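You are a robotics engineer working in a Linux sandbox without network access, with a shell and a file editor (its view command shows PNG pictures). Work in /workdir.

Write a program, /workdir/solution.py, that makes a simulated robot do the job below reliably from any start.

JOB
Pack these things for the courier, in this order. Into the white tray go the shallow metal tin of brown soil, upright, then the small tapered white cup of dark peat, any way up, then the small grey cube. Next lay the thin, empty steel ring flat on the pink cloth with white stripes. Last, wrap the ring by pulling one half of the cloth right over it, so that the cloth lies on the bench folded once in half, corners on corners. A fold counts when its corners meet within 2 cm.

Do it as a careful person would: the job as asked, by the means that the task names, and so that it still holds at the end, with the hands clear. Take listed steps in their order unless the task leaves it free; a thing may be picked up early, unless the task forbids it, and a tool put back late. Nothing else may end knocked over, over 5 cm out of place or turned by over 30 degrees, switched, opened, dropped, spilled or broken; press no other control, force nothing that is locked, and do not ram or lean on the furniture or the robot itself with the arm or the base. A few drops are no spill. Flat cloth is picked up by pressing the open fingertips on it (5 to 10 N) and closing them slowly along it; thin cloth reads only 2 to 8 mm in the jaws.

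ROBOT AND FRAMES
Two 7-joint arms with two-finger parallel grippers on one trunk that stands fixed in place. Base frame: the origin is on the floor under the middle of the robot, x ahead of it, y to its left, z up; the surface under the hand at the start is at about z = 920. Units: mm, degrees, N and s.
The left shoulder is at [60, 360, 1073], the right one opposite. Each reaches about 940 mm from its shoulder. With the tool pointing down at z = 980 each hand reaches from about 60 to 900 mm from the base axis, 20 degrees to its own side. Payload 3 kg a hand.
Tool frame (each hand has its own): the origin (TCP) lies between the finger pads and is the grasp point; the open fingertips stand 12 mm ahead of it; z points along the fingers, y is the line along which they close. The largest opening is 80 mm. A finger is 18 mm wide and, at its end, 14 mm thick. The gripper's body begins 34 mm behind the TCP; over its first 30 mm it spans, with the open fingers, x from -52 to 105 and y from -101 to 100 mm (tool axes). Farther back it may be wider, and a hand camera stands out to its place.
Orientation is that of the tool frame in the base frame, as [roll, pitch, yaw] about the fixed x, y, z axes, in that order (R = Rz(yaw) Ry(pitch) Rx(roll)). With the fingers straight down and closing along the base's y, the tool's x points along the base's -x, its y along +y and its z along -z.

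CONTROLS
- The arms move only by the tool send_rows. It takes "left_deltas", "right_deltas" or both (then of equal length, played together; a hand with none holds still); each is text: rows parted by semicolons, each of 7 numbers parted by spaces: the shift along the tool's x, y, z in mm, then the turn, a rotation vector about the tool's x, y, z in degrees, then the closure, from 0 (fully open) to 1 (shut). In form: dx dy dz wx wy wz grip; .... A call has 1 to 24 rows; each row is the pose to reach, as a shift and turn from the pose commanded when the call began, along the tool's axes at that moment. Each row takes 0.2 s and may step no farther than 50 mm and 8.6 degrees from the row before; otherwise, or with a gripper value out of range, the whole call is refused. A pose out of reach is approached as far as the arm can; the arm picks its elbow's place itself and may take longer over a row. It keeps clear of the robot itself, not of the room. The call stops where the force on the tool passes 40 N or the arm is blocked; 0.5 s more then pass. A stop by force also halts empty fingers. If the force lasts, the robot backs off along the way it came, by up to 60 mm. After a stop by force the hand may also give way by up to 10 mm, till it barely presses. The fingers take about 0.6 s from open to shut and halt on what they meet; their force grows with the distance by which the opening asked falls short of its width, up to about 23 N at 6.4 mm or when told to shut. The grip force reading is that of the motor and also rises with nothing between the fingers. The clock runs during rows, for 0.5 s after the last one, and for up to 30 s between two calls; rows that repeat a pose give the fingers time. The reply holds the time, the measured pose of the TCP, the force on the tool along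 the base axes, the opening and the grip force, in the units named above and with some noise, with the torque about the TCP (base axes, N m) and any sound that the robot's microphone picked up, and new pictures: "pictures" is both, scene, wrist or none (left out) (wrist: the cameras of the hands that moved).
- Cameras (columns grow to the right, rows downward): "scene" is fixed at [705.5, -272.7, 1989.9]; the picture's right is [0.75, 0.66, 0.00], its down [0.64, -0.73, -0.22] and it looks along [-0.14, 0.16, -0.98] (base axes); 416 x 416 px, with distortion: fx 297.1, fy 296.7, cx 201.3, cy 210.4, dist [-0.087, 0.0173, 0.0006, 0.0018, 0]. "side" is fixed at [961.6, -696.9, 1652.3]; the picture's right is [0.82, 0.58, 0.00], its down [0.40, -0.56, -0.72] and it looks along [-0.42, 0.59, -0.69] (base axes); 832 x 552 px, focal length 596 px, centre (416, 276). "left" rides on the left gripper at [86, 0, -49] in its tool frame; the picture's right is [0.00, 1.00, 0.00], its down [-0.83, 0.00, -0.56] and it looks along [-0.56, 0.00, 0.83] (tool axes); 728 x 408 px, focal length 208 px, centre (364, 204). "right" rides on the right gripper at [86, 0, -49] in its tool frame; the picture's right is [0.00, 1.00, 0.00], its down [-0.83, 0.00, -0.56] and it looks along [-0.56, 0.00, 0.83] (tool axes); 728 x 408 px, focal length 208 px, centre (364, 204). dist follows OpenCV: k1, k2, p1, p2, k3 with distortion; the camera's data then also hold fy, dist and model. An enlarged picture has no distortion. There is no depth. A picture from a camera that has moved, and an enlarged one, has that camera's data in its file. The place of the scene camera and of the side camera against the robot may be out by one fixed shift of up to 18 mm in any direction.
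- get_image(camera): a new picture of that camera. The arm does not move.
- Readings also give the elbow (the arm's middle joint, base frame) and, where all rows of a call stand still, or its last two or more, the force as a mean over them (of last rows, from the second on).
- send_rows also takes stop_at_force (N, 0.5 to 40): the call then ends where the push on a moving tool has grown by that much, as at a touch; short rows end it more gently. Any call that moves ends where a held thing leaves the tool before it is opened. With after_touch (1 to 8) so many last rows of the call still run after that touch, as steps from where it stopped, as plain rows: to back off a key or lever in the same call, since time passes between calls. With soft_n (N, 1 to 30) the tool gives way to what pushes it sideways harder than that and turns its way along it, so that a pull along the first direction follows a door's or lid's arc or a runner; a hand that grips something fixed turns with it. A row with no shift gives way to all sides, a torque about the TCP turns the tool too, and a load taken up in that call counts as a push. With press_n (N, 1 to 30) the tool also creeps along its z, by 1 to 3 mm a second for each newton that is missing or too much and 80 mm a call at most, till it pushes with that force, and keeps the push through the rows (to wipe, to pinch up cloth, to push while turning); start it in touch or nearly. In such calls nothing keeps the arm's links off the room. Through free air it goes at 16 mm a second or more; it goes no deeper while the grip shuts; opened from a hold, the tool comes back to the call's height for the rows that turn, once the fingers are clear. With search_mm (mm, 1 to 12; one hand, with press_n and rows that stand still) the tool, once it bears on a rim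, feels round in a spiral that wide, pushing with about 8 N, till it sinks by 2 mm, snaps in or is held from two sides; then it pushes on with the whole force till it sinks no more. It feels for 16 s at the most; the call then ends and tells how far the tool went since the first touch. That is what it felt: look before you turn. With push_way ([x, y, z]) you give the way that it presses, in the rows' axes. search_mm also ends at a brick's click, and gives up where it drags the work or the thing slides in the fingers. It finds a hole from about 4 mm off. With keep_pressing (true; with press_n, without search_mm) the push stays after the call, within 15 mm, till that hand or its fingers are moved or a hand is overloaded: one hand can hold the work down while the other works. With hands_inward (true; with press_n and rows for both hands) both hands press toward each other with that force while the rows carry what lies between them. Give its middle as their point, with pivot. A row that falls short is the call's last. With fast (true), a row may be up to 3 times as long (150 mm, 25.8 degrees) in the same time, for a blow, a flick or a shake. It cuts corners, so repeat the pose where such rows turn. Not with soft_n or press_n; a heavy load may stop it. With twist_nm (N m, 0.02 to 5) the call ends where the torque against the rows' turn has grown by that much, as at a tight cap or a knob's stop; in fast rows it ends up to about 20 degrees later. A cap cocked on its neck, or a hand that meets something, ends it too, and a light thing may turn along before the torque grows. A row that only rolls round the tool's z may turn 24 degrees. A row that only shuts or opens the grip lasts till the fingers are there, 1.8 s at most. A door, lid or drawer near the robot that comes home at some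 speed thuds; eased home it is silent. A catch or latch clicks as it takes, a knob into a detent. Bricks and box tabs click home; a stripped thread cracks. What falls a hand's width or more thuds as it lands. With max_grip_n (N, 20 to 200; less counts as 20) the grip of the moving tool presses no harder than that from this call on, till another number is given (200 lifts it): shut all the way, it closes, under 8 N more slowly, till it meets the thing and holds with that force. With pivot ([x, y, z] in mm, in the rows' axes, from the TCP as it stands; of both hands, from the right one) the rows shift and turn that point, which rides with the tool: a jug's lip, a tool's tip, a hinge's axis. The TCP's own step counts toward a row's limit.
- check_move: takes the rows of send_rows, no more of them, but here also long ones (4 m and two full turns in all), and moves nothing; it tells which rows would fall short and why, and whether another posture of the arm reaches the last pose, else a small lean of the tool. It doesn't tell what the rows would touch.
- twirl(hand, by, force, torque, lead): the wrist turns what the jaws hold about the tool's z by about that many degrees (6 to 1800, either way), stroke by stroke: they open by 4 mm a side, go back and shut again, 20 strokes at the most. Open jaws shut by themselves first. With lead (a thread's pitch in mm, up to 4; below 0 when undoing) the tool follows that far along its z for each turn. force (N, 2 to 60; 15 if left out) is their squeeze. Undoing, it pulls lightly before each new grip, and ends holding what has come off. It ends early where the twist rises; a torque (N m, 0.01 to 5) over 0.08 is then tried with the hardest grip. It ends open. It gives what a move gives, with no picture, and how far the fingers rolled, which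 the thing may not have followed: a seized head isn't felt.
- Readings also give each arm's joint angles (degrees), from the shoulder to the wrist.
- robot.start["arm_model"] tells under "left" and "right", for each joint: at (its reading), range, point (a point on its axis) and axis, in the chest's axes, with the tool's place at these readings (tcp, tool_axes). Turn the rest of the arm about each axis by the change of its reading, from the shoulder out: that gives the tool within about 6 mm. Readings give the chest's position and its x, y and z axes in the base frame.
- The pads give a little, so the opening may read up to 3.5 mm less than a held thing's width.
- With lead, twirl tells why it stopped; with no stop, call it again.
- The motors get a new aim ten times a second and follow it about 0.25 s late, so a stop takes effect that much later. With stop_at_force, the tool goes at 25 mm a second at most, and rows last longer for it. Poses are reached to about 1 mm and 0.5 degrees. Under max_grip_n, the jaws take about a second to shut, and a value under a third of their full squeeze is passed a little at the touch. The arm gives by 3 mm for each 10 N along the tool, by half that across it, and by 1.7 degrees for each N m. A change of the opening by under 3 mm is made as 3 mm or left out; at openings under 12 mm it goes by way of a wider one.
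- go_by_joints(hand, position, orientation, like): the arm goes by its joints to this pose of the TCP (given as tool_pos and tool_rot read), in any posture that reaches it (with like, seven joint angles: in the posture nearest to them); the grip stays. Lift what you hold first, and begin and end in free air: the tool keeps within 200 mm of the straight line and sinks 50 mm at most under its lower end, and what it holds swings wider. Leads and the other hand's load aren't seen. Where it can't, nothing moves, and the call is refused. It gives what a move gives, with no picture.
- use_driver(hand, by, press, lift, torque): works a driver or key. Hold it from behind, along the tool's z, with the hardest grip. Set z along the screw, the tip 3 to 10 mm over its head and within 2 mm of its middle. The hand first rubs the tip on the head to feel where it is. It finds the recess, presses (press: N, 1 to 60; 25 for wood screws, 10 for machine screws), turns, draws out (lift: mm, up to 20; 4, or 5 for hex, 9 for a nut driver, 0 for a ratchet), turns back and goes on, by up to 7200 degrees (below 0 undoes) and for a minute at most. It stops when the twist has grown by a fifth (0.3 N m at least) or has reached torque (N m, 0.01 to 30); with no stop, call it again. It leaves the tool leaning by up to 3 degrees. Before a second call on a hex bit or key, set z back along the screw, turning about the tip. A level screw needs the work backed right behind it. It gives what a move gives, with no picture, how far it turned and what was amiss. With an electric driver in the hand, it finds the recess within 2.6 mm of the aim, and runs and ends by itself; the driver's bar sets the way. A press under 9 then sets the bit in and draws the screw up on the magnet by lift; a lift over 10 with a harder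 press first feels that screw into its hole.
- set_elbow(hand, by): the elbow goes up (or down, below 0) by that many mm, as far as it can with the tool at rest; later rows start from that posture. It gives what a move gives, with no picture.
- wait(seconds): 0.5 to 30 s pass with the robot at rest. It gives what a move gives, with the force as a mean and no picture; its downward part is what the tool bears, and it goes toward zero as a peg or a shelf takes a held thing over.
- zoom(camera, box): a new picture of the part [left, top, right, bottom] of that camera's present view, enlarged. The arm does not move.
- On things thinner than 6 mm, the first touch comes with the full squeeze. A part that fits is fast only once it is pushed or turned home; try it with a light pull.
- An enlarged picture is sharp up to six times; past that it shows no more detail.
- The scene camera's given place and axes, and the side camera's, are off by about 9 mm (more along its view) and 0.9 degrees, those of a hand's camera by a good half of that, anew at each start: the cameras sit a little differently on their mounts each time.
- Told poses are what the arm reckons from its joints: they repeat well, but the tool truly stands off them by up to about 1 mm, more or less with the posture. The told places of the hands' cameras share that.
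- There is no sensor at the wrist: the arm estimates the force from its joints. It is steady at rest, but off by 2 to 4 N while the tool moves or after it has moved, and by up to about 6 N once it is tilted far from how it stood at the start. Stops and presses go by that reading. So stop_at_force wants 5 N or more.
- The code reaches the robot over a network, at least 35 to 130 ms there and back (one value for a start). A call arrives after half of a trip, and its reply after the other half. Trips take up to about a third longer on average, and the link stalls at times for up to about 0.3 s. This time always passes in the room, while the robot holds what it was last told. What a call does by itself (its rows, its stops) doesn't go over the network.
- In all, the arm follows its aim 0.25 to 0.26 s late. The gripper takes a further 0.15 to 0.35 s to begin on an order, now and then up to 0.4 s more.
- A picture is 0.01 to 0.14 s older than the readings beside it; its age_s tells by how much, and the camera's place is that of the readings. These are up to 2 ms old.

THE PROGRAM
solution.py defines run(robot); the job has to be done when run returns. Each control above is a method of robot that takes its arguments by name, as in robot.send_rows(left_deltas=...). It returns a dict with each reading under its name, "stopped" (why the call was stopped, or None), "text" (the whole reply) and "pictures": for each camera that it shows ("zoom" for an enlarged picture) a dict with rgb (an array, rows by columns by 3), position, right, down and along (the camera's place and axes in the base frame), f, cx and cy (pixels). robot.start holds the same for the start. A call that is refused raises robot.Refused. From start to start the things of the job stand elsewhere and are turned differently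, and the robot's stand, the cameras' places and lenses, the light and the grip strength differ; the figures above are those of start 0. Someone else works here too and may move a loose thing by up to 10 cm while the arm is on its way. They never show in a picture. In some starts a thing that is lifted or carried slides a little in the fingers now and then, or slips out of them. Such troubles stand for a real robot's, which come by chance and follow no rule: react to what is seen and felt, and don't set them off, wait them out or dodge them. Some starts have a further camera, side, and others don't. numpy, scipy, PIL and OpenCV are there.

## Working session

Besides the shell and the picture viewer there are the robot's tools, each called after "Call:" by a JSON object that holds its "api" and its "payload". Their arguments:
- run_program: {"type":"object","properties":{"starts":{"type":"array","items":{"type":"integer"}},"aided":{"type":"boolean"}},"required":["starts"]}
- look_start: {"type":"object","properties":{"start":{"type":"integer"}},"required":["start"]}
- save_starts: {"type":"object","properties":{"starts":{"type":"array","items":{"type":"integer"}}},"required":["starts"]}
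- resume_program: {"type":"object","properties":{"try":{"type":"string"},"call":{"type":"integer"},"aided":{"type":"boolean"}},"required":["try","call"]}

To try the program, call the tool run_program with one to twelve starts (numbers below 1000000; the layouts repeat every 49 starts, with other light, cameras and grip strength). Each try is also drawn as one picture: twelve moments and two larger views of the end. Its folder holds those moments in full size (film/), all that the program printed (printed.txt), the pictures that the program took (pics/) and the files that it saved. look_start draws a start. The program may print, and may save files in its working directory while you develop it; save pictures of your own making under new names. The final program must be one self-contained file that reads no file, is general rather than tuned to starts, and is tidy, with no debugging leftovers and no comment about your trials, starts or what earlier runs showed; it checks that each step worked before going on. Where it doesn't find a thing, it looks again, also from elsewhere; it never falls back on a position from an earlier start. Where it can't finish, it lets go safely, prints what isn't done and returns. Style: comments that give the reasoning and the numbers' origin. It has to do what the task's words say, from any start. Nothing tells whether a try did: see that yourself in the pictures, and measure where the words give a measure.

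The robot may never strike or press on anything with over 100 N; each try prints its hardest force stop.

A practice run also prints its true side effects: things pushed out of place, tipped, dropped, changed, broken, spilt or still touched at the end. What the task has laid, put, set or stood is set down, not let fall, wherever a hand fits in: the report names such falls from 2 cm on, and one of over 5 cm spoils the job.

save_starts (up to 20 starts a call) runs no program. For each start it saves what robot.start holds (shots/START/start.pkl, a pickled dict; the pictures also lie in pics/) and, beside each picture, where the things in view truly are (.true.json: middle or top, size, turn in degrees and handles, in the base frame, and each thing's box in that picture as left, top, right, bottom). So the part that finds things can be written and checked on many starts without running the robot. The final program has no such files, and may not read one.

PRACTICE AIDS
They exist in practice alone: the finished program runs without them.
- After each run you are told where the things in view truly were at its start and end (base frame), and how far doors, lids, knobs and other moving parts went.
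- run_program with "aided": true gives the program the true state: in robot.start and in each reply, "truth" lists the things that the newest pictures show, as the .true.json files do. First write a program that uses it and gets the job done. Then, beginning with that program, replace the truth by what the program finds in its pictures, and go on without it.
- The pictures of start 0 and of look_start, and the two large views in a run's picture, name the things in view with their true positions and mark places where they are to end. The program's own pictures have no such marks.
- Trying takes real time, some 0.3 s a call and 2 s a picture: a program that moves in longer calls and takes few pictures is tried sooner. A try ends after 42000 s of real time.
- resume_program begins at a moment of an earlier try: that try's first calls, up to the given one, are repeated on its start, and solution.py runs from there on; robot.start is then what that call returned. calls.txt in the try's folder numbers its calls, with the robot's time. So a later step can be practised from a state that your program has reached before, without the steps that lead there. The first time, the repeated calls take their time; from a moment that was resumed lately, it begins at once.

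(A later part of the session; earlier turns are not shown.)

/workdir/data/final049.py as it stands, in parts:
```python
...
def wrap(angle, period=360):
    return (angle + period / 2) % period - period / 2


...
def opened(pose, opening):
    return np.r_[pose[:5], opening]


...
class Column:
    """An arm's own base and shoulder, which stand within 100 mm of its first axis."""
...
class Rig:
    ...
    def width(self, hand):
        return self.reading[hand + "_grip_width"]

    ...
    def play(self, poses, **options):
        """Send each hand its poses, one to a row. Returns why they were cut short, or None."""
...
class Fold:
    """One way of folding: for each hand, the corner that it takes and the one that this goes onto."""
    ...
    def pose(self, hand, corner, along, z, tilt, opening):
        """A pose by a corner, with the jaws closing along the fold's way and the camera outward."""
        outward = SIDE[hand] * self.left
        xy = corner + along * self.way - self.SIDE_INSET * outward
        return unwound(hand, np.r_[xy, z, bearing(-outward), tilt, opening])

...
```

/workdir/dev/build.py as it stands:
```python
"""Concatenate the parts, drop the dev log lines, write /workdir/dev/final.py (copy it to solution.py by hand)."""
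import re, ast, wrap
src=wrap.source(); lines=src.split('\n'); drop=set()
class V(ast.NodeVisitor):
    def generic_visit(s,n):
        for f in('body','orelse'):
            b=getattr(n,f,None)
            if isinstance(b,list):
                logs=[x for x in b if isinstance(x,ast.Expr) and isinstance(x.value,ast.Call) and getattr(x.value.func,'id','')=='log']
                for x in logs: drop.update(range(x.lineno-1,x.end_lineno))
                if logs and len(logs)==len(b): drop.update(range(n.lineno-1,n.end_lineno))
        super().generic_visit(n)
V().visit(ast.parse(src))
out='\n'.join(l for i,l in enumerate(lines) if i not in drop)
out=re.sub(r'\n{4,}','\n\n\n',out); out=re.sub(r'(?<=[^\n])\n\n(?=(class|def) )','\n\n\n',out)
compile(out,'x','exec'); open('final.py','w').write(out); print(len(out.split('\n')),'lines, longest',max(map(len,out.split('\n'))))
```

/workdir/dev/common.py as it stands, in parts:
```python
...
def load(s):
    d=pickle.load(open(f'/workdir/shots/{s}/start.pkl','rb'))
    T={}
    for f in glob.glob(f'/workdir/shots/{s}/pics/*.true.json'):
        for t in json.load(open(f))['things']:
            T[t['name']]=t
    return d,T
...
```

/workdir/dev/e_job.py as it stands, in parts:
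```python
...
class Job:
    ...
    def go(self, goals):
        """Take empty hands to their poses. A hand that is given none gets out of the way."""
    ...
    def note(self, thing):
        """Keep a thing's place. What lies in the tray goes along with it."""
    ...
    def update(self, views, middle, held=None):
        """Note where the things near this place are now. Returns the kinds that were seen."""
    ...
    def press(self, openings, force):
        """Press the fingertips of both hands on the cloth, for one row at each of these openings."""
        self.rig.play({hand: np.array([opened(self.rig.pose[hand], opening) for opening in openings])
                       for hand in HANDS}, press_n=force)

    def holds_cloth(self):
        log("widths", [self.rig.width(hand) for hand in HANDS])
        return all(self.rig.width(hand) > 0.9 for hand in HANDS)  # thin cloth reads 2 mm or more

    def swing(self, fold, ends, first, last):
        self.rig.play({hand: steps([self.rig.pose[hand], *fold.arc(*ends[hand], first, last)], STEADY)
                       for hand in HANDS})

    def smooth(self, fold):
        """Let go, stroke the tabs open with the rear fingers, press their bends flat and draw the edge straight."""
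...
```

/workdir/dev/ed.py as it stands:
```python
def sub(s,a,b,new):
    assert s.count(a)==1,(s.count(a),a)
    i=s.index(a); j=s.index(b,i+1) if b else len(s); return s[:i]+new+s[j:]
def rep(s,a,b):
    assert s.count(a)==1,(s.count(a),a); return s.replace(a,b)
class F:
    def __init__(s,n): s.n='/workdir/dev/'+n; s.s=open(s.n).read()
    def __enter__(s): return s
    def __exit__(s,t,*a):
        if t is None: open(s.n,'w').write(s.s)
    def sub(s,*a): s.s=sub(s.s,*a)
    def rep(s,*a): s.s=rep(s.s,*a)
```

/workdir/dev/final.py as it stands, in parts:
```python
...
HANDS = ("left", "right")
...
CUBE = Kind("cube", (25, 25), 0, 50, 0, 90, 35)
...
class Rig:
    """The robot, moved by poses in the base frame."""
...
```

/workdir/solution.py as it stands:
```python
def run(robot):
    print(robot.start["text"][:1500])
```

```bash
cd /workdir; cp data/final049.py solution.py; for r in 042_start819 044_start52 044_start57 044_start58 044_start61 044_start65; do echo == $r; head -12 runs/$r/log.txt | grep FAULT; grep -B12 -A1 "lost the cloth" runs/$r/log.txt | grep -v "TRUTH\|^widths" | cut -c1-250 | head -9; tail -3 runs/$r/printed.txt | cut -c1-200; done; echo; grep -h "rows 9 l.* r .*left the tool\|rows 9 l.*stopped" runs/0[2-4]*/log.txt | cut -c1-220 | head
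```

```text
== 042_start819
insets {'left': np.float64(15.88143023259335), 'right': np.float64(16.555827507720423)}
fold {'left': (array([ 701.2,  -68.6,  934. , -136.2,    0. ,   28. ]), array([ 528. ,  111.9,  947. , -136.2,    0. ,   28. ])), 'right': (array([ 529.8, -234.8,  934. ,   43.8,    0. ,   28. ]), array([354.9, -52.4, 947. ,  43.8,   0. ,  28. ]))}
    #84 t121.8 rows 4 l [701.3 -68.1 937.8] F[-1.  0.  2.] w28.4 g0 r [ 530.5 -234.4  937.9] F[ 2. -3.  2.] w28.0 g0 
    #85 t123.3 rows 5 l [701.  -68.1 934.4] F[-1.  2.  6.] w28.4 g0 r [ 530.4 -234.4  933.6] F[ 1. -2.  5.] w28.0 g0 
    #86 t128.1 rows 9 l [701.5 -68.5 934.5] F[-3.  1.  8.] w0.0 g18 r [ 530.6 -234.2  933.5] F[ 1. -2.  8.] w2.0 g24 
    #87 t131.6 rows 9 l [701.5 -67.9 995. ] F[-2. -1.  1.] w29.6 g0 r [ 529.7 -234.4  997.8] F[ 2. -1.  2.] w29.6 g0 
Trying again: a hand lost the cloth.
    #88 t134.3 rows 11 l [ 522.7  115.8 1260.5] F[-2.  0. -0.] w79.6 g0 
 Trying again: a hand lost the cloth.
 Not done: the fold over the ring; the last look at the tray. Reason: the cloth's corners on the right miss each other by 35 mm.

== 044_start52
FAULT ['cloth', ['left'], 130]
    #41 t54.6 rows 1 l [ 571.   -48.2 1025.1] F[-1.  0.  0.] w19.8 g0 
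    #42 t55.8 rows 1 l [ 570.9  -48.4 1025.1] F[-0.  0.  0.] w0.0 g32 
    #43 t57.6 rows 6 l [614.  -49.6 947. ] F[ 1. -0. -1.] w0.0 g33 r [ 607.3 -287.9  947.1] F[ 0. -1.  1.] w2.3 g14 
    #44 t61.5 rows 17 l [380.3 -43.8 969.6] F[ 1.  0. -1.] w0.0 g33 r [ 378.5 -284.5  969.7] F[ 1. -1.  0.] w2.3 g15 
    #45 t62.5 rows 2 l [373.7 -44.3 947.4] F[-1. -0.  0.] w0.0 g33 r [ 372.  -283.5  947.3] F[ 0. -1.  0.] w2.3 g15 
    #46 t65.1 rows 8 l [372.9 -44.  999.6] F[ 0. -1.  0.] w30.0 g0 r [ 371.6 -283.8 1000.7] F[ 1. -2. -0.] w30.3 g0 
Trying again: a hand lost the cloth.
    #47 t67.7 rows 10 l [ 475.    27.6 1260.5] F[-0. -0. -2.] w79.6 g0 
 Trying again: a hand lost the cloth.
 Not done: the fold over the ring; the last look at the tray. Reason: the fold is not to be seen on the left.

== 044_start57
FAULT ['cloth', ['right'], 160]
    #41 t54.0 rows 1 r [ 457.6 -188.2  982.8] F[-1.  0. -0.] w19.8 g0 
    #42 t55.2 rows 1 r [ 457.6 -188.2  982.8] F[-1.  1. -0.] w0.0 g21 
    #43 t56.4 rows 3 l [453.7  51.3 947.2] F[1. 0. 0.] w2.2 g17 r [ 450.2 -187.6  947.4] F[-0.  1.  1.] w0.0 g21 
    #44 t60.1 rows 16 l [686.1  48.6 970.6] F[-1. -0. -0.] w2.2 g17 r [ 682.9 -192.9  970.3] F[-0.  1. -0.] w0.0 g21 
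    #45 t61.2 rows 2 l [693.5  48.4 946. ] F[0. 0. 1.] w2.2 g17 r [ 689.5 -191.1  946.6] F[0. 1. 0.] w0.0 g21 
    #46 t63.8 rows 8 l [ 693.4   48.4 1000.6] F[-0.  0. -1.] w30.1 g0 r [ 689.3 -191.5  999.5] F[ 0.  0. -0.] w30.1 g0 
Trying again: a hand lost the cloth.
    #47 t66.4 rows 10 l [ 556.3  102.9 1259.6] F[ 2.  2. -1.] w80.0 g0 
--
 Trying again: a hand lost the cloth.
 Not done: the fold over the ring; the last look at the tray. Reason: the fold is not to be seen on the left.

== 044_start58
FAULT ['cloth', ['left', 'right'], 120]
    #40 t52.5 rows 3 l [ 515.     4.  1035.6] F[ 1. -1.  1.] w2.3 g14 r [ 508.  -236.8 1034. ] F[0. 1. 1.] w2.3 g13 
    #41 t53.9 rows 1 l [ 515.4    4.  1035.3] F[ 1. -1.  1.] w20.3 g0 r [ 508.5 -236.9 1034. ] F[1. 1. 2.] w20.3 g0 
    #42 t55.2 rows 1 l [ 515.3    3.9 1035.3] F[ 1. -1.  1.] w0.0 g16 r [ 508.8 -237.  1033.8] F[1. 1. 2.] w0.0 g16 
    #43 t57.0 rows 6 l [454.6   5.5 947.3] F[2. 0. 1.] w0.0 g17 r [ 447.5 -235.7  947.1] F[0. 1. 2.] w0.0 g16 
    #44 t61.0 rows 17 l [687.8   0.  969.9] F[2. 0. 1.] w0.0 g16 r [ 682.8 -243.1  970. ] F[1. 1. 1.] w0.0 g16 
    #45 t62.1 rows 2 l [694.9   0.  946.7] F[1. 2. 0.] w0.0 g16 r [ 688.7 -241.3  946.9] F[1. 1. 0.] w0.0 g16 
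    #46 t64.7 rows 8 l [ 694.4   -0.1 1000.8] F[-0. -2. -0.] w29.9 g0 r [ 688.9 -241.1 1000.3] F[1. 1. 1.] w29.9 g0 
Trying again: a hand lost the cloth.
    #47 t67.4 rows 10 l [ 523.1   73.4 1260. ] F[ 2.  2. -1.] w80.0 g0 
 Trying again: a hand lost the cloth.
 Not done: the fold over the ring; the last look at the tray. Reason: the ring is not to be seen.

== 044_start61
FAULT ['cloth', ['left'], 60]
    #38 t50.7 rows 1 l [ 586.4  -93.1 1023.2] F[ 0. -1. -0.] w0.0 g24 
    #39 t52.1 rows 4 l [ 543.4  -48.5 1044.8] F[ 1. -0. -2.] w0.0 g24 r [ 370.8 -214.7 1044.8] F[ 2. -0.  1.] w2.1 g30 
    #40 t53.8 rows 6 l [ 623.6 -132.5  970.9] F[ 1. -1.  2.] w0.0 g24 r [ 452.5 -300.2  971.4] F[ 0. -0.  1.] w2.1 g31 
    #41 t54.8 rows 2 l [ 630.4 -138.   946.9] F[ 0. -0. -0.] w0.0 g25 r [ 457.8 -305.6  946.5] F[1. 1. 1.] w2.1 g31 
    #42 t57.7 rows 8 l [ 630.2 -138.  1000.1] F[ 1. -0.  0.] w30.0 g0 r [ 458.4 -305.6 1000.4] F[ 2.  1. -2.] w30.2 g0 
Trying again: a hand lost the cloth.
    #43 t60.5 rows 11 l [ 451.1   46.1 1260.5] F[ 0. -0. -1.] w79.6 g0 
 Done: the fold over the ring.
 Done: the last look at the tray.

== 044_start65
FAULT ['cloth', ['left', 'right'], 50]
    #36 t54.1 rows 5 l [ 598.5 -105.9 1013.3] F[-0.  1.  0.] w2.0 g30 r [ 428.  -271.2 1013.8] F[-0.  0. -0.] w2.0 g19 
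    #37 t55.5 rows 1 l [ 598.6 -106.2 1013.3] F[-0.  0.  0.] w20.1 g0 r [ 428.2 -271.4 1013.6] F[-0.  0. -0.] w20.1 g0 
    #38 t56.8 rows 1 l [ 598.7 -106.1 1013.3] F[-1.  1.  1.] w0.0 g30 r [ 428.3 -271.4 1013.6] F[ 0.  0. -0.] w0.0 g28 
    #39 t58.5 rows 5 l [ 544.2  -48.7 1044.7] F[-1.  0. -1.] w0.0 g30 r [ 371.9 -214.  1045.8] F[-1. -0.  0.] w0.0 g28 
    #40 t60.5 rows 7 l [ 625.4 -132.7  970.4] F[-2. -0.  0.] w0.0 g29 r [ 453.5 -297.9  969.1] F[-0.  1.  1.] w0.0 g28 
    #41 t61.5 rows 2 l [ 630.2 -138.4  947.2] F[-0.  2.  0.] w0.0 g29 r [ 459.1 -303.7  947.5] F[-1.  1.  2.] w0.0 g28 
    #42 t64.2 rows 8 l [ 630.  -138.8 1000.4] F[-1.  2. -2.] w29.9 g0 r [ 459.4 -303.9 1000.3] F[-1.  0.  2.] w29.9 g0 
Trying again: a hand lost the cloth.
    #43 t67.1 rows 11 l [ 451.7   45.1 1260.7] F[-2.  1.  0.] w79.9 g0 
 Trying again: a hand lost the cloth.
 Not done: the fold over the ring; the last look at the tray. Reason: the cloth's corners on the right miss each other by 26 mm.


    #35 t47.2 rows 9 l [643.5  -1.9 934.1] F[ 0. -1.  1.] w4.6 g0 r [ 640.3 -242.6  934.1] F[-0.  0.  2.] w4.0 g0 stopped in row 7 (left hand): the held thing left the tool; the comman
    #86 t131.3 rows 9 l [692.9  -2.5 934.1] F[-1.  0. -0.] w2.7 g1 r [ 689.9 -242.3  934. ] F[ 0. -0.  3.] w4.4 g0 stopped in row 7 (right hand): the held thing left the tool; the comma
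    #86 t121.5 rows 9 l [694.3  46.7 933.7] F[-1. -0.  1.] w2.9 g1 r [ 690.8 -191.2  933.9] F[-1. -0.  2.] w3.1 g0 stopped in row 7 (left hand): the held thing left the tool; the comman
    #35 t56.1 rows 9 l [554.4 194.3 988.1] F[-2.  0.  3.] w28.1 g0 stopped in row 5 (left hand): the held thing left the tool; the comman
    #100 t144.6 rows 9 l [689.4  -7.2 934.7] F[-0.  0.  2.] w3.0 g1 r [ 699.  -240.   933.8] F[-1.  1.  2.] w3.0 g1 stopped in row 7 (right hand): the held thing left the tool; the comma
    #87 t142.2 rows 9 l [532.4 -15.1 933.8] F[-1.  0.  2.] w3.1 g0 r [ 699.3 -190.8  933.7] F[-2.  1.  3.] w3.1 g0 stopped in row 7 (left hand): the held thing left the tool; the comman
    #46 t75.4 rows 9 l [ 507.2 -118.9  948.5] F[-0.  2.  2.] w59.1 g25 stopped in row 9 (left hand): the force on the tool changed by as much
    #40 t71.8 rows 9 l [ 506.4 -119.   948.8] F[-2.  2.  3.] w58.9 g35 stopped in row 9 (left hand): the force on the tool changed by as much
    #87 t140.9 rows 9 l [533.3 -15.4 934.3] F[1. 1. 1.] w4.2 g0 r [ 700.1 -189.6  934.7] F[-1.  0.  1.] w3.7 g0 stopped in row 7 (left hand): the held thing left the tool; the comman
    #87 t141.1 rows 9 l [533.4  56.2 933.9] F[ 2.  0. -0.] w3.1 g0 r [ 700.5 -118.5  934.1] F[ 1. -1.  0.] w3.1 g1 stopped in row 7 (right hand): the held thing left the tool; the comma
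```

```bash
cd /workdir; grep -h " l \[.* r \[.*stopped" runs/*/log.txt | cut -c1-240 | head -30; echo; grep -l "rows 9 l.* r " runs/0[2-4]*/log.txt | wc -l; cat dev/x_fold.py | head -60
```

```text
    #5 t8.9 rows 9 l [655.6   8.2 934.3] F[-1.  0.  1.] w4.5 g0 r [ 654.9 -253.2  934.2] F[1. 1. 1.] w3.8 g0 stopped in row 7 (right hand): the held thing left the tool; the comma
    #5 t10.5 rows 9 l [640.6  -6.1 934.3] F[-0. -1.  1.] w4.3 g0 r [ 640.3 -238.   934.1] F[2. 1. 1.] w3.1 g1 stopped in row 7 (right hand): the held thing left the tool; the comma
    #5 t15.1 rows 9 l [646.5 -16.6 934. ] F[-1.  1.  1.] w4.0 g0 r [ 646.1 -228.2  934. ] F[ 0.  0. -0.] w3.2 g1 stopped in row 7 (left hand): the held thing left the tool; the comman
    #113 t160.4 rows 14 l [ 475.7   28.6 1148.2] F[ 1. -2. -1.] w29.9 g0 r [ 302.3 -136.3 1149. ] F[-0.  1. -4.] w29.9 g0 stopped in row 11 (left hand): the arm was blocked (arm near the other stops so far: 1
    #118 t171.5 rows 6 l [ 429.2    6.8 1068.5] F[3. 0. 1.] w29.9 g0 r [ 425.4 -236.4 1069. ] F[-0.  0. -0.] w29.9 g0 stopped in row 6 (left hand): the arm was blocked (arm near the other  stops so far: 1
    #120 t172.8 rows 4 l [ 432.3    3.  1079.9] F[-0. -1. -0.] w29.9 g0 r [ 429.4 -236.4 1080.4] F[-2.  1. -1.] w29.9 g0 stopped in row 3 (left hand): the arm was blocked (arm near the other  stops so far: 2
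    #125 t175.6 rows 12 l [ 432.8    3.4 1229.8] F[ 1. -2.  1.] w29.9 g0 r [ 427.7 -236.6 1230.9] F[-2. -0. -1.] w29.9 g0 stopped in row 6 (left hand): the arm was blocked (arm near the other  stops so far: 3
    #35 t47.2 rows 9 l [643.5  -1.9 934.1] F[ 0. -1.  1.] w4.6 g0 r [ 640.3 -242.6  934.1] F[-0.  0.  2.] w4.0 g0 stopped in row 7 (left hand): the held thing left the tool; the comman
    #86 t131.3 rows 9 l [692.9  -2.5 934.1] F[-1.  0. -0.] w2.7 g1 r [ 689.9 -242.3  934. ] F[ 0. -0.  3.] w4.4 g0 stopped in row 7 (right hand): the held thing left the tool; the comma
    #86 t121.5 rows 9 l [694.3  46.7 933.7] F[-1. -0.  1.] w2.9 g1 r [ 690.8 -191.2  933.9] F[-1. -0.  2.] w3.1 g0 stopped in row 7 (left hand): the held thing left the tool; the comman
    #100 t144.6 rows 9 l [689.4  -7.2 934.7] F[-0.  0.  2.] w3.0 g1 r [ 699.  -240.   933.8] F[-1.  1.  2.] w3.0 g1 stopped in row 7 (right hand): the held thing left the tool; the comma
    #87 t142.2 rows 9 l [532.4 -15.1 933.8] F[-1.  0.  2.] w3.1 g0 r [ 699.3 -190.8  933.7] F[-2.  1.  3.] w3.1 g0 stopped in row 7 (left hand): the held thing left the tool; the comman
    #100 t120.6 rows 15 l [ 330.4  479.9 1219.9] F[0. 0. 0.] w79.4 g0 r [ 355.5  414.8 1034.9] F[-3. -4.  2.] w67.6 g0 stopped in row 13 (right hand): the force on the tool passed its limit stops so far: 28, the hardest at 83 N
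    #87 t140.9 rows 9 l [533.3 -15.4 934.3] F[1. 1. 1.] w4.2 g0 r [ 700.1 -189.6  934.7] F[-1.  0.  1.] w3.7 g0 stopped in row 7 (left hand): the held thing left the tool; the comman
    #87 t141.1 rows 9 l [533.4  56.2 933.9] F[ 2.  0. -0.] w3.1 g0 r [ 700.5 -118.5  934.1] F[ 1. -1.  0.] w3.1 g1 stopped in row 7 (right hand): the held thing left the tool; the comma
    #91 t134.7 rows 9 l [ 630.3 -137.6  934.4] F[ 0. -0.  1.] w3.2 g1 r [ 458.8 -305.7  933.7] F[0. 1. 1.] w3.0 g0 stopped in row 7 (right hand): the held thing left the tool; the comma
    #92 t134.6 rows 9 l [534.8 -15.9 934.1] F[-0.  2.  2.] w12.2 g0 r [ 700.1 -190.1  934. ] F[-1. -1.  3.] w4.0 g0 stopped in row 7 (right hand): the held thing left the tool; the comma
    #159 t184.4 rows 9 l [599.6  73.  935.6] F[ 0. -0.  1.] w3.8 g0 r [ 504.5 -179.6  935.2] F[0. 1. 2.] w3.5 g2 stopped in row 7 (right hand): the held thing left the tool; the comma
    #59 t100.1 rows 15 l [ 718.9  392.9 1060.3] F[-2. -2.  2.] w79.9 g0 r [ 330.8 -481.6 1221.1] F[ 1. -0.  1.] w80.1 g0 stopped in row 15 (left hand): the force on the tool passed its limit  stops so far: 1, the hardest at 40 N

128
"""Fold experiments with the truth, ring included. Variants are drawn in turn from variants.json."""
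import json, fcntl, os, types, numpy as np, cv2
def draw():
    with open('/workdir/dev/variants.json','r+') as f:
        fcntl.flock(f,fcntl.LOCK_EX); L=json.load(f); s=os.getcwd().split('start')[-1]
        if isinstance(L,dict): return L[s]
        v=L[0]; f.seek(0); f.truncate(); json.dump(L[1:]+L[:1],f)
    return v
BULGE={(3,2):3.8,(2,3):1.4,(1,2):.7,(2,1):1,(0,1):-2,(1,0):-.3,(3,0):-2,(0,3):-3}
STD=[['m',0,13,40,0],['m',0,7,40,0],['m',47,7,40,0],['m',47,31,40,0],['m',36,31,0,0],['m',36,3,0,0],['p',7],['m',36,66,0,0]]
def entry(robot,G):
    globals().update({k:v for k,v in G.items() if not k.startswith('__')})
    P=dict(inset=17,side=30,opening=28,z=947,lead=36,ring=42,arc=105,pinch=7,way=None,seq=STD,snap=1)
    v=draw(); P.update(v); log('VARIANT',v)
    job=Job(robot); rig=job.rig
    def corners(): return robot.truth['dish cloth'].reshape(4,3).copy()
    K=corners(); order=np.argsort(bearing(K[:,:2]-K[:,:2].mean(0)))
    Fold.EDGE_INSET,Fold.SIDE_INSET,Fold.OPENING,Fold.RELEASE_Z,Fold.LEAD,Fold.ARC=P['inset'],P['side'],P['opening'],P['z'],P['lead'],P['arc']
    Fold.ring_place=lambda s:s.middle+P['ring']*s.way
    T={t['name']:t for t in robot.start['truth']}
    job.things={k:Thing(k,np.array(T[n]['centre'][:2],float),T[n].get('yaw',0)) for k,n in ((RING,'specimen ring'),(TRAY,'sample tray'))}
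    job.cloth=types.SimpleNamespace(corners=K[order,:2],middle=K[:,:2].mean(0)); job.ground=ConvexHull([*K[:,:2],*(t.xy for t in job.things.values())])
    def update(*a):
        if rig.load['left'] is None and rig.load['right'] is None: job.things[RING]=Thing(RING,robot.truth['specimen ring'][:2].astype(float))
        return list(job.things)
    job.update=job.search=update; job.look=lambda *a:[]; job.cloth_in_place=lambda v:True
    job.way=heading(P['way']) if P['way'] is not None else min(folds(K[order,:2]),key=lambda f:sum(f.ends(h,job.fixed)[0] for h in HANDS)+0.1*f.way[0]).way
    if P['ring']: job.bring(RING)
    fold=job.fold()
    src={h:norm(K[:,:2]-fold.source[h]).argmin() for h in HANDS}; tgt={h:norm(K[:,:2]-fold.target[h]).argmin() for h in HANDS}
    for h,o in (HANDS,HANDS[::-1]): fold.inset[h]-=BULGE[src[h],src[o]]
    ends={h:list(fold.ends(h,job.fixed)[1:]) for h in HANDS}
    out=[]; ims=[]
    def note(name,ref=None,snap=False):
        for t in rig.reading['truth']:
            if 'own_corners' in t: K=np.array(t['own_corners'])
        s=name.ljust(16)
        for h in HANDS:
            base=K[tgt[h],:2] if ref is None else ref[h][:2]; d=K[src[h],:2]-base
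            s+='|%4.0f %3.0f %3.0f '%(d@fold.way,d@fold.left*SIDE[h],K[src[h],2]-921)
            if ref is None: s+='=%.0f '%norm(K[src[h]]-K[tgt[h]])
        out.append(s); log(s)
        if snap and P['snap']:
            im=np.vstack([cv2.resize(robot.zoom(camera=h,box=[214,110,514,278])['pictures']['zoom']['rgb'],(300,168),interpolation=cv2.INTER_AREA)[:,::SIDE[h]] for h in HANDS]).copy()
            cv2.putText(im,name,(3,12),0,0.45,(0,255,0),1); ims.append(im)
        return K
    job.go({h:at_height(ends[h][0],BENCH+60) for h in HANDS})
    rig.move({h:[at_height(ends[h][0],fold.PINCH_Z+4)] for h in HANDS},STEADY)
    job.press([fold.OPENING]*5,P['pinch'])
    job.press([*np.linspace(fold.OPENING,0,9)[1:],0],P['pinch'])
    job.swing(fold,ends,20,90); K=note('top',{h:rig.pose[h] for h in HANDS})
    for h in HANDS: ends[h][1][:2]+=K[tgt[h],:2]-fold.target[h]
    job.swing(fold,ends,100,180)
    base={h:rig.pose[h].copy() for h in HANDS}; note('land',base,True)
    for step in P['seq']:
        if step[0] in 'mMq':
            _,a,up,o,w=step
            rig.move({h:[np.r_[base[h][:2]+a*fold.way+w*SIDE[h]*fold.left,CLOTH_TOP+12+up,base[h][3:5],o]] for h in HANDS},(14,3,12))
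        elif step[0]=='p': job.press([rig.pose['left'][5]]*4,step[1])
        if step[0]!='q': note(' '.join(map(str,step)),base,True)
```

```bash
cd /workdir; ls runs/049_start905/pics | head -40 | tr '\n' ' '; ls runs/049_start905/film; python - <<'E'
from PIL import Image
import glob
d='runs/049_start905/'
fs=sorted(glob.glob(d+'pics/*_left.png'))
print(fs[:8])
ims=[Image.open(f).convert('RGB') for f in fs[3:6]]
W=Image.new('RGB',(1456,816))
for i,im in enumerate(ims): W.paste(im,(728*(i%2),408*(i//2)))
f=sorted(glob.glob(d+'film/*'))[2]; im=Image.open(f).convert('RGB'); im.thumbnail((728,408)); W.paste(im,(728,408))
W.save('view/a905.png')
E
```

```text
000_left.json 000_left.png 000_right.json 000_right.png 000_scene.json 000_scene.png 000_side.json 000_side.png 001_zoom.json 001_zoom.png 003_left.json 003_left.png 004_right.json 004_right.png 005_zoom.json 005_zoom.png 008_left.json 008_left.png 009_right.json 009_right.png 010_zoom.json 010_zoom.png 015_left.json 015_left.png 016_zoom.json 016_zoom.png 029_left.json 029_left.png 030_zoom.json 030_zoom.png 035_left.json 035_left.png 036_zoom.json 036_zoom.png 044_left.json 044_left.png 045_zoom.json 045_zoom.png 050_left.json 050_left.png 00_0s.png
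01_14s.png
02_33s.png
03_46s.png
04_57s.png
05_71s.png
06_93s.png
07_105s.png
08_123s.png
09_139s.png
10_169s.png
11_181s.png
['runs/049_start905/pics/000_left.png', 'runs/049_start905/pics/003_left.png', 'runs/049_start905/pics/008_left.png', 'runs/049_start905/pics/015_left.png', 'runs/049_start905/pics/029_left.png', 'runs/049_start905/pics/035_left.png', 'runs/049_start905/pics/044_left.png', 'runs/049_start905/pics/050_left.png']
```

View /workdir/view/a905.png

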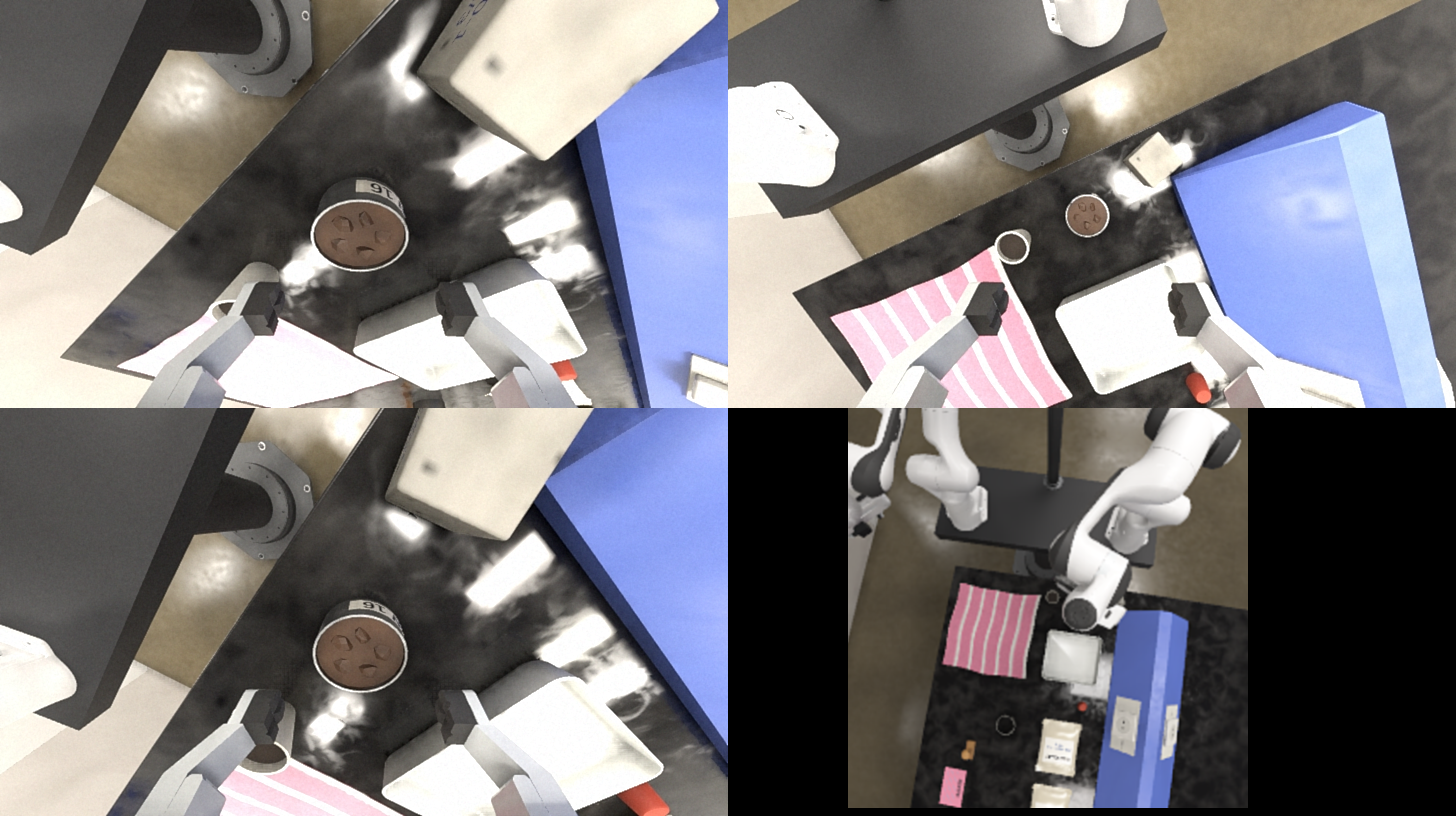

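```bash
cd /workdir; cat > solution.py <<'E'
def run(robot):
    print("\n".join(l for l in robot.start["text"].split("\n") if not l.startswith(("right","chest"))))
    for t in robot.start.get("truth", []):
        if "tin" in t["name"]: print(t)
E
```

```text
(no output)
```

Call:
{"api": "resume_program", "payload": {"try": "049_start905", "call": 17, "aided": true}}

```text
start 905: the program ran to its end; ended at 25 s after 0 calls; force stops 1, the hardest at 40 N; side effects: oven tin is still touched; picture: runs/051_start905/film.png
truly, at the start (base frame, mm): wet soil tin middle [418.0, 194.0, 934.0], turned -175.0 degrees; sample tray middle [612.0, 180.0, 935.0], turned -90.0 degrees; peat crucible middle [413.0, 81.0, 940.0], turned -48.0 degrees; test mortar cube middle [385.0, 302.0, 945.0], turned -71.0 degrees; specimen ring middle [875.0, -11.0, 930.0], turned -142.0 degrees; dish cloth middle [561.0, -121.0, 921.0], its own corners [[405.0, 37.0, 921.0], [403.0, -265.0, 921.0], [707.0, -274.0, 921.0], [709.0, 29.0, 921.0]], 100% lying open; island right side top [650.0, -50.0, 920.0], turned -90.0 degrees; rubber bung middle [772.0, 240.0, 934.0], turned -90.0 degrees
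truly, at the end (base frame, mm): wet soil tin middle [419.0, 194.0, 934.0], turned -175.0 degrees; sample tray middle [612.0, 180.0, 935.0], turned -90.0 degrees; peat crucible middle [413.0, 81.0, 940.0], turned -48.0 degrees; test mortar cube middle [385.0, 302.0, 945.0], turned -71.0 degrees; specimen ring middle [875.0, -11.0, 930.0], turned -142.0 degrees; dish cloth middle [561.0, -121.0, 921.0], its own corners [[405.0, 37.0, 921.0], [403.0, -265.0, 921.0], [707.0, -274.0, 921.0], [709.0, 29.0, 921.0]], 100% lying open; island right side top [650.0, -50.0, 920.0], turned -90.0 degrees; rubber bung middle [772.0, 240.0, 934.0], turned -90.0 degrees
clock: 25.0
left_tool_pos: [418.7, 195.9, 959.8]
left_tool_rot: [-179.6, -0.1, 140.1]
left_force: [-0.3, 0.5, 4.1]
left_torque: [0.26, 0.06, -0.13]
left_grip_width: 59.8
left_grasp_force: 0.0
left_joint angles: [15.3, -16.5, 9.6, 154.6, 4.6, 42.0, -18.9]
left_elbow: [45.2, 350.0, 1399.1]
left joints allow a turn about the tool's z of: [200.0, -180.0]
stops so far: 1, the hardest at 40 N
stopped in row 4 (left hand): the force on the tool passed its limit at 40 N (the readings are from after the stop); the commanded pose is now the measured one
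{'name': 'wet soil tin', 'centre': [419.0, 194.0, 934.0], 'size': [60.0, 60.0, 28.0], 'yaw': -175.0, 'tilt': 0, 'foot_top_z': [920.0, 948.0]}
```

```bash
cd /workdir/dev; mkdir -p ../data/bak049; cp a_base.py b_see.py c_arm.py d_plan.py e_job.py ../data/bak049/; grep -n "def press" -A32 e_job.py | head -50; grep -n "def pull_over" -A14 e_job.py; grep -n "slipped = " -B6 -A10 e_job.py; grep -l "rows 9 l.* r .*left the tool" ../runs/0[3-4]*/log.txt
```

```text
501:    def press(self, openings, force):
502-        """Press the fingertips of both hands on the cloth, for one row at each of these openings."""
503-        self.rig.play({hand: np.array([opened(self.rig.pose[hand], opening) for opening in openings])
504-                       for hand in HANDS}, press_n=force)
505-
506-    def holds_cloth(self):
507-        log("widths", [self.rig.width(hand) for hand in HANDS])
508-        return all(self.rig.width(hand) > 0.9 for hand in HANDS)  # thin cloth reads 2 mm or more
509-
510-    def swing(self, fold, ends, first, last):
511-        self.rig.play({hand: steps([self.rig.pose[hand], *fold.arc(*ends[hand], first, last)], STEADY)
512-                       for hand in HANDS})
513-
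514-    def smooth(self, fold):
515-        """Let go, stroke the tabs open with the rear fingers, press their bends flat and draw the edge straight."""
516-        rig, wide = self.rig, fold.STROKE_OPENING
517-        start = {hand: rig.pose[hand].copy() for hand in HANDS}
518-
519-        def move(pace, *points):
520-            rig.move({hand: [np.r_[pose[:2] + along * fold.way, fold.PINCH_Z + up, pose[3:5], wide]
521-                             for along, up in points] for hand, pose in start.items()}, pace)
522-
523-        # The rear fingertip goes from 20 mm behind the TCP onto the bend, 6 mm over the lower layer.
524-        move((10, 3, 12), (0, fold.RELEASE_Z - fold.PINCH_Z))
525-        move((14, 3, 30), (0, 6), (fold.STROKE, 6))
526-        self.press([wide] * 4, 7)
527-        # The lower layer is taut between the hands, so only the slack upper one goes along with them.
528-        rig.play({hand: np.linspace(pose, pose + np.r_[SIDE[hand] * fold.SPREAD * fold.left, 0, 0, 0, 0], 5)[1:]
529-                  for hand, pose in rig.pose.items()}, press_n=5)
530-        rig.move({hand: [at_height(pose, BENCH + 80)] for hand, pose in rig.pose.items()}, (20, 3, 30))
531-
532-    def pull_over(self):
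533-        """One try at the fold. Returns it with its corners as last seen, or None if a grip failed."""
532:    def pull_over(self):
533-        """One try at the fold. Returns it with its corners as last seen, or None if a grip failed."""
534-        rig, fold = self.rig, self.over_corners()
535-        ends = {hand: fold.ends(hand, self.obstacles(RING))[1:] for hand in HANDS}
536-        log("fold", ends)
537-        rig.move({hand: [at_height(ends[hand][0], fold.PINCH_Z + 4)] for hand in HANDS}, STEADY)
538-        self.press([fold.OPENING] * 5, 7)
539-        self.press([*np.linspace(fold.OPENING, 0, 9)[1:], 0], 7)
540-        if self.holds_cloth():
541-            self.swing(fold, ends, 20, 90)
542-        if self.holds_cloth():
543-            # The pinch drags the cloth along, by nearly half of the jaws' opening.
544-            views = self.look(fold.middle, *HANDS)
545-            for hand in HANDS:
546-                shift = self.cloth.shift(views, fold.target[hand])
399-                self.cube_top = cube_marks(self.rig.view(hand), self.things[CUBE], self.things[CUBE].yaw, 0)
400-            try:
401-                self.take(hand, kind, grip)
402-                self.put(hand, kind, grip)
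403-            except Trouble as trouble:
404-                print(f"Trying again: {trouble}.")
405:                slipped = self.rig.load[hand] is not None and self.rig.width(hand) < kind.half[1]
406-                if not slipped and not isinstance(trouble, Lost):
407-                    failed.append((hand, grip))
408-                self.unload(hand, kind, grip)  # back where it came from
409-                self.search(TRAY if isinstance(trouble, Lost) else kind)
410-                if slipped and kind is CUBE and self.way is None:  # later the cloth isn't free for it
411-                    self.turn_cube_back()
412-                continue
413-            place = self.things[kind].xy
414-            seen = self.update(self.look(place, hand), place)
415-            if kind not in seen:
../runs/033_start499/log.txt
../runs/034_start592/log.txt
../runs/040_start788/log.txt
../runs/040_start795/log.txt
../runs/041_start800/log.txt
../runs/043_start837/log.txt
../runs/044_start57/log.txt
```

```bash
cd /workdir; awk '/Done: the ring/{f=1} f' runs/042_start819/log.txt | cut -c1-230
```

```text
Done: the ring onto the cloth.
    #79 check every row is in reach
    #80 t117.4 rows 19 l [ 700.5  -68.3 1010.9] F[-0. -0.  2.] w28.4 g0 r [ 529.3 -234.7 1010.3] F[ 2. -2.  2.] w28.0 g0 
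  update tray [731.  109.2] 37.22 0.29 [-1.  -2.8]
    still there
  update ring [494.3 -22.2] 0.00 0.58 [-1.1  1.3]
  cloth shift [522.9 -53.9] 0.93 [0.  0.2] [4 4]
insets {'left': np.float64(15.88143023259335), 'right': np.float64(16.555827507720423)}
fold {'left': (array([ 701.2,  -68.6,  934. , -136.2,    0. ,   28. ]), array([ 528. ,  111.9,  947. , -136.2,    0. ,   28. ])), 'right': (array([ 529.8, -234.8,  934. ,   43.8,    0. ,   28. ]), array([354.9, -52.4, 947. ,  43.8
    #84 t121.8 rows 4 l [701.3 -68.1 937.8] F[-1.  0.  2.] w28.4 g0 r [ 530.5 -234.4  937.9] F[ 2. -3.  2.] w28.0 g0 
    #85 t123.3 rows 5 l [701.  -68.1 934.4] F[-1.  2.  6.] w28.4 g0 r [ 530.4 -234.4  933.6] F[ 1. -2.  5.] w28.0 g0 
    #86 t128.1 rows 9 l [701.5 -68.5 934.5] F[-3.  1.  8.] w0.0 g18 r [ 530.6 -234.2  933.5] F[ 1. -2.  8.] w2.0 g24 
      TRUTH specimen ring [497. -29. 931.] yaw -9.0 tilt 0
      TRUTH dish cloth [ 520.  158.  921.  314.  -64.  921.  513. -262.  921.  725.  -54.  927.]
widths [0.0, 2.0]
widths [0.0, 2.0]
widths [0.0, 2.0]
    #87 t131.6 rows 9 l [701.5 -67.9 995. ] F[-2. -1.  1.] w29.6 g0 r [ 529.7 -234.4  997.8] F[ 2. -1.  2.] w29.6 g0 
      TRUTH dish cloth [ 521.  158.  921.  313.  -63.  921.  526. -272.  921.  727.  -53.  922.]
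Trying again: a hand lost the cloth.
    #88 t134.3 rows 11 l [ 522.7  115.8 1260.5] F[-2.  0. -0.] w79.6 g0 
    #89 t136.9 rows 10 r [ 522.3 -222.6 1260.2] F[ 2. -2.  2.] w79.6 g0 
cloth found [ 521.4  152.4  330.   -76.7  525.8 -270.2  724.6  -54.3]
    #93 check every row is in reach
    #94 t141.2 rows 11 l [ 691.9  -64.6 1010.3] F[-1. -0.  1.] w27.6 g0 r [ 533.8 -238.6 1009.9] F[-2. -2.  1.] w27.6 g0 
  update tray [716.7 111.1] 127.29 0.26 [-15.4  -0.9]
    still there
  update ring [495.9 -28.5] 0.00 0.64 [ 1.6 -6.3]
  cloth shift [525.5 -62.2] 0.87 [ 0.2 -0.2] [3 3]
insets {'left': np.float64(15.854689725071754), 'right': np.float64(13.79404223209257)}
fold {'left': (array([ 692.5,  -65.3,  934. , -133.2,    0. ,   28. ]), array([ 524.8,   92. ,  947. , -133.2,    0. ,   28. ])), 'right': (array([ 536.3, -238.8,  934. ,   46.8,    0. ,   28. ]), array([361.6, -75. , 947. ,  46.8
    #98 t145.5 rows 4 l [692.6 -65.7 938.7] F[0. 0. 1.] w27.6 g0 r [ 535.8 -238.8  938.1] F[ 1. -3.  0.] w27.6 g0 
    #99 t147.0 rows 5 l [693.3 -66.2 934.6] F[-1.  0.  7.] w27.6 g0 r [ 536.7 -238.7  933.4] F[ 1. -2.  7.] w27.6 g0 
    #100 t150.2 rows 9 l [693.4 -66.5 934.6] F[-2.  1.  9.] w2.4 g15 r [ 536.3 -238.6  933.5] F[ 1. -2.  7.] w2.4 g13 
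      TRUTH specimen ring [499. -34. 931.] yaw -8.0 tilt 0
      TRUTH dish cloth [ 522.  152.  921.  318.  -72.  921.  520. -267.  921.  722.  -49.  921.]
widths [2.4, 2.4]
    #101 t153.3 rows 9 l [ 608.2   14.  1040.9] F[-3. -0. -1.] w2.4 g15 r [ 449.4 -157.6 1043.5] F[ 1. -2.  2.] w2.4 g13 
      TRUTH dish cloth [ 522.  152.  921.  317.  -72.  921.  432. -185. 1025.  636.   33. 1020.]
widths [2.4, 2.4]
  cloth shift [521.4 152.4] 0.93 [ 1.9 -6.6] [2 3]
  cloth shift [330.  -76.7] 0.60 [-19.8  15.2] [14 14]
    #105 t156.0 rows 9 l [527.7  85.2 947.5] F[-1. -0. -0.] w2.4 g15 r [371.2 -83.2 946.6] F[-0. -2.  1.] w2.4 g13 
      TRUTH dish cloth [ 522.  152.  921.  317.  -72.  921.  353. -109.  928.  554.  105.  927.]
widths [2.4, 2.4]
    #106 t158.7 rows 5 l [527.7  85.1 946.5] F[-2.  1. -1.] w40.0 g0 r [371.1 -83.2 946.7] F[-0. -2.  1.] w40.4 g0 
      TRUTH dish cloth [522. 152. 921. 317. -72. 921. 340. -93. 940. 535. 122. 940.]
    #107 t160.7 rows 7 l [492.7 118.1 940. ] F[ 2. -2. -1.] w40.0 g0 r [336.6 -51.2 940.9] F[ 1. -2.  1.] w40.4 g0 
      TRUTH dish cloth [522. 152. 921. 317. -72. 921. 323. -76. 927. 523. 134. 924.]
    #108 t162.0 rows 4 l [493.5 117.5 934.8] F[-3.  0.  8.] w40.0 g0 r [336.3 -51.  935.5] F[ 0. -2.  2.] w40.4 g0 
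    #109 t163.6 rows 5 l [493.8 117.1 996.8] F[-2.  1. -0.] w40.0 g0 r [336.9 -50.8 999.4] F[ 0. -2.  2.] w40.4 g0 
      TRUTH dish cloth [522. 152. 921. 317. -72. 921. 324. -77. 932. 524. 134. 924.]
    #110 t164.9 rows 4 l [ 552.9   76.7 1079.5] F[-0.  1.  1.] w40.0 g0 r [ 410.6 -111.2 1080.9] F[ 1. -2.  1.] w40.4 g0 
  over -18.76 outline [-1.9  2.9]
  over 27.66 outline [-26.2  22.9]
Traceback (most recent call last):
  File "sol", line 1871, in run
  File "sol", line 1841, in wrap_ring
  File "sol", line 1834, in check_fold
Trouble: the cloth's corners on the right miss each other by 35 mm

Not done: the fold over the ring; the last look at the tray. Reason: the cloth's corners on the right miss each other by 35 mm.
wall 1448.33 cpu 41.95
```

```bash
cd /workdir/dev; PYTHONPATH=. python - <<'E'
from ed import F
with F('e_job.py') as f:
    f.rep('''        self.rig.play({hand: np.array([opened(self.rig.pose[hand], opening) for opening in openings])
                       for hand in HANDS}, press_n=force)
''','''        return self.rig.play({hand: np.array([opened(self.rig.pose[hand], opening) for opening in openings])
                              for hand in HANDS}, press_n=force)

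    def pinch(self, opening):
        """Press the open fingertips on the cloth and shut them slowly along it."""
        self.press([opening] * 5, 7)
        openings = [*np.linspace(opening, 0, 9)[1:], 0]
        for _ in range(3):  # a call that is cut short leaves the jaws ajar, and their width then tells nothing
            if not self.press(openings, 7):
                return
            openings = [0] * 4
''')
    f.rep('''        self.press([fold.OPENING] * 5, 7)
        self.press([*np.linspace(fold.OPENING, 0, 9)[1:], 0], 7)
''','''        self.pinch(fold.OPENING)
''')
    f.rep('''                slipped = self.rig.load[hand] is not None and self.rig.width(hand) < kind.half[1]
                if not slipped and not isinstance(trouble, Lost):
''','''                lifted = self.rig.load[hand] is not None
                slipped = lifted and self.rig.width(hand) < kind.half[1]
                if not slipped and not isinstance(trouble, Lost):
''')
    f.rep('''                if slipped and kind is CUBE and self.way is None:  # later the cloth isn't free for it
''','''                if lifted and kind is CUBE and self.way is None:  # later the cloth isn't free for it
''')
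E
python wrap.py; python build.py
cat > x_pinch.py <<'E'
"""Resume 049_start898 at call 104: finish the pinch (or not), then swing."""
import numpy as np
def entry(robot,G,fix=True):
    globals().update({k:v for k,v in G.items() if not k.startswith('__')})
    rig=Rig.__new__(Rig); rig.robot=robot; rig.pose={h:np.r_[np.zeros(5),0.] for h in HANDS}; rig.frame={}; rig.load={h:None for h in HANDS}; rig.knocks=0
    rig.note(robot.start); job=Job.__new__(Job); job.rig=rig
    rig.note(robot.wait(seconds=0.5)); print('after wait',[rig.width(h) for h in HANDS],[rig.reading[h+'_grasp_force'] for h in HANDS])
    K=np.array([[455,93],[239,-119],[448,-340],[664,-127.]])
    fold=Fold(K[[3,2]],K[[0,1]])
    ends={h:fold.ends(h,[Column(h)])[1:] for h in HANDS}
    if fix: job.press([0]*4,7)
    print('before swing',[rig.width(h) for h in HANDS],[rig.reading[h+'_grasp_force'] for h in HANDS])
    job.swing(fold,ends,20,90); print('top',[rig.width(h) for h in HANDS])
    if job.holds_cloth():
        for h in HANDS: ends[h][1][:2]+=-12*fold.way
        job.swing(fold,ends,100,180); print('end',[rig.width(h) for h in HANDS]); job.smooth(fold)
E
cat > ../solution.py <<'E'
import sys; sys.path.insert(0,'/workdir/dev'); import wrap, x_pinch
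def run(robot):
    wrap.go(robot,lambda r,G:x_pinch.entry(r,G,False)); print(open('log.txt').read()[-1500:])
E
```

```text
frozen
1965 lines, longest 120
```

Call:
{"api": "resume_program", "payload": {"try": "049_start898", "call": 104}}

```text
start 898: the program ran to its end; ended at 164 s after 2 calls; force stops 0; side effects: bench cloth is still touched; picture: runs/052_start898/film.png
truly, at the start (base frame, mm): wet soil tin middle [704.0, 205.0, 934.0], turned 40.0 degrees; sample tray middle [715.0, 12.0, 935.0], turned -47.0 degrees; peat crucible middle [579.0, 120.0, 940.0], turned 12.0 degrees; test mortar cube middle [705.0, 374.0, 945.0], turned -64.0 degrees; specimen ring middle [677.0, -226.0, 930.0], turned -21.0 degrees; dish cloth middle [452.0, -129.0, 921.0], its own corners [[455.0, 93.0, 921.0], [239.0, -119.0, 921.0], [448.0, -340.0, 921.0], [664.0, -127.0, 921.0]], 100% lying open; island right side top [566.0, -141.0, 920.0], turned -135.0 degrees; rubber stamp middle [750.0, -424.0, 959.0], turned -45.0 degrees; red clay sample bag middle [920.0, -170.0, 929.0]; rubber bung middle [872.0, -37.0, 934.0], turned -135.0 degrees; index card middle [820.0, -552.0, 921.0], turned -45.0 degrees
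truly, at the end (base frame, mm): wet soil tin middle [689.0, -9.0, 938.0], turned 35.0 degrees; sample tray middle [715.0, 12.0, 935.0], turned -47.0 degrees; peat crucible middle [720.0, 49.0, 944.0], turned 86.0 degrees; test mortar cube middle [763.0, -7.0, 949.0], turned -34.0 degrees; specimen ring middle [430.0, -96.0, 931.0], turned -22.0 degrees; dish cloth middle [446.0, -103.0, 939.0], its own corners [[468.0, 89.0, 921.0], [248.0, -119.0, 921.0], [496.0, -255.0, 921.0], [572.0, -31.0, 1026.0]], 69% lying open; island right side top [566.0, -141.0, 920.0], turned -135.0 degrees; rubber bung middle [872.0, -37.0, 934.0], turned -135.0 degrees; red clay sample bag middle [920.0, -170.0, 929.0]; rubber stamp middle [750.0, -424.0, 959.0], turned -45.0 degrees; core cabinet left drawer middle [461.0, -149.0, 613.0], slid to 0.0 (shut 0.0, open 360.0)
truly, parts that move: core cabinet left drawer slides from 0 (shut) to 360 (open) mm: 0 at the start, 0 to 0 on the way, 0 at the end; core cabinet right drawer slides from 0 (shut) to 360 (open) mm: 0 at the start, 0 to 0 on the way, 0 at the end
ok
VARIANT 0
after wait [3.1, 4.1] [0.3, 0.1]
before swing [3.1, 4.1] [0.3, 0.1]
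    #2 t164.1 rows 9 l [ 544.5  -46.  1045. ] F[ 1. -0.  0.] w2.2 g20 r [ 369.7 -215.5 1044.9] F[ 2. -0. -1.] w0.0 g15 
top [2.2, 0.0]
widths [2.2, 0.0]
wall 41.90 cpu 0.57
```

```bash
cd /workdir; sed -i 's/G,False/G,True/' solution.py
```

```text
(no output)
```

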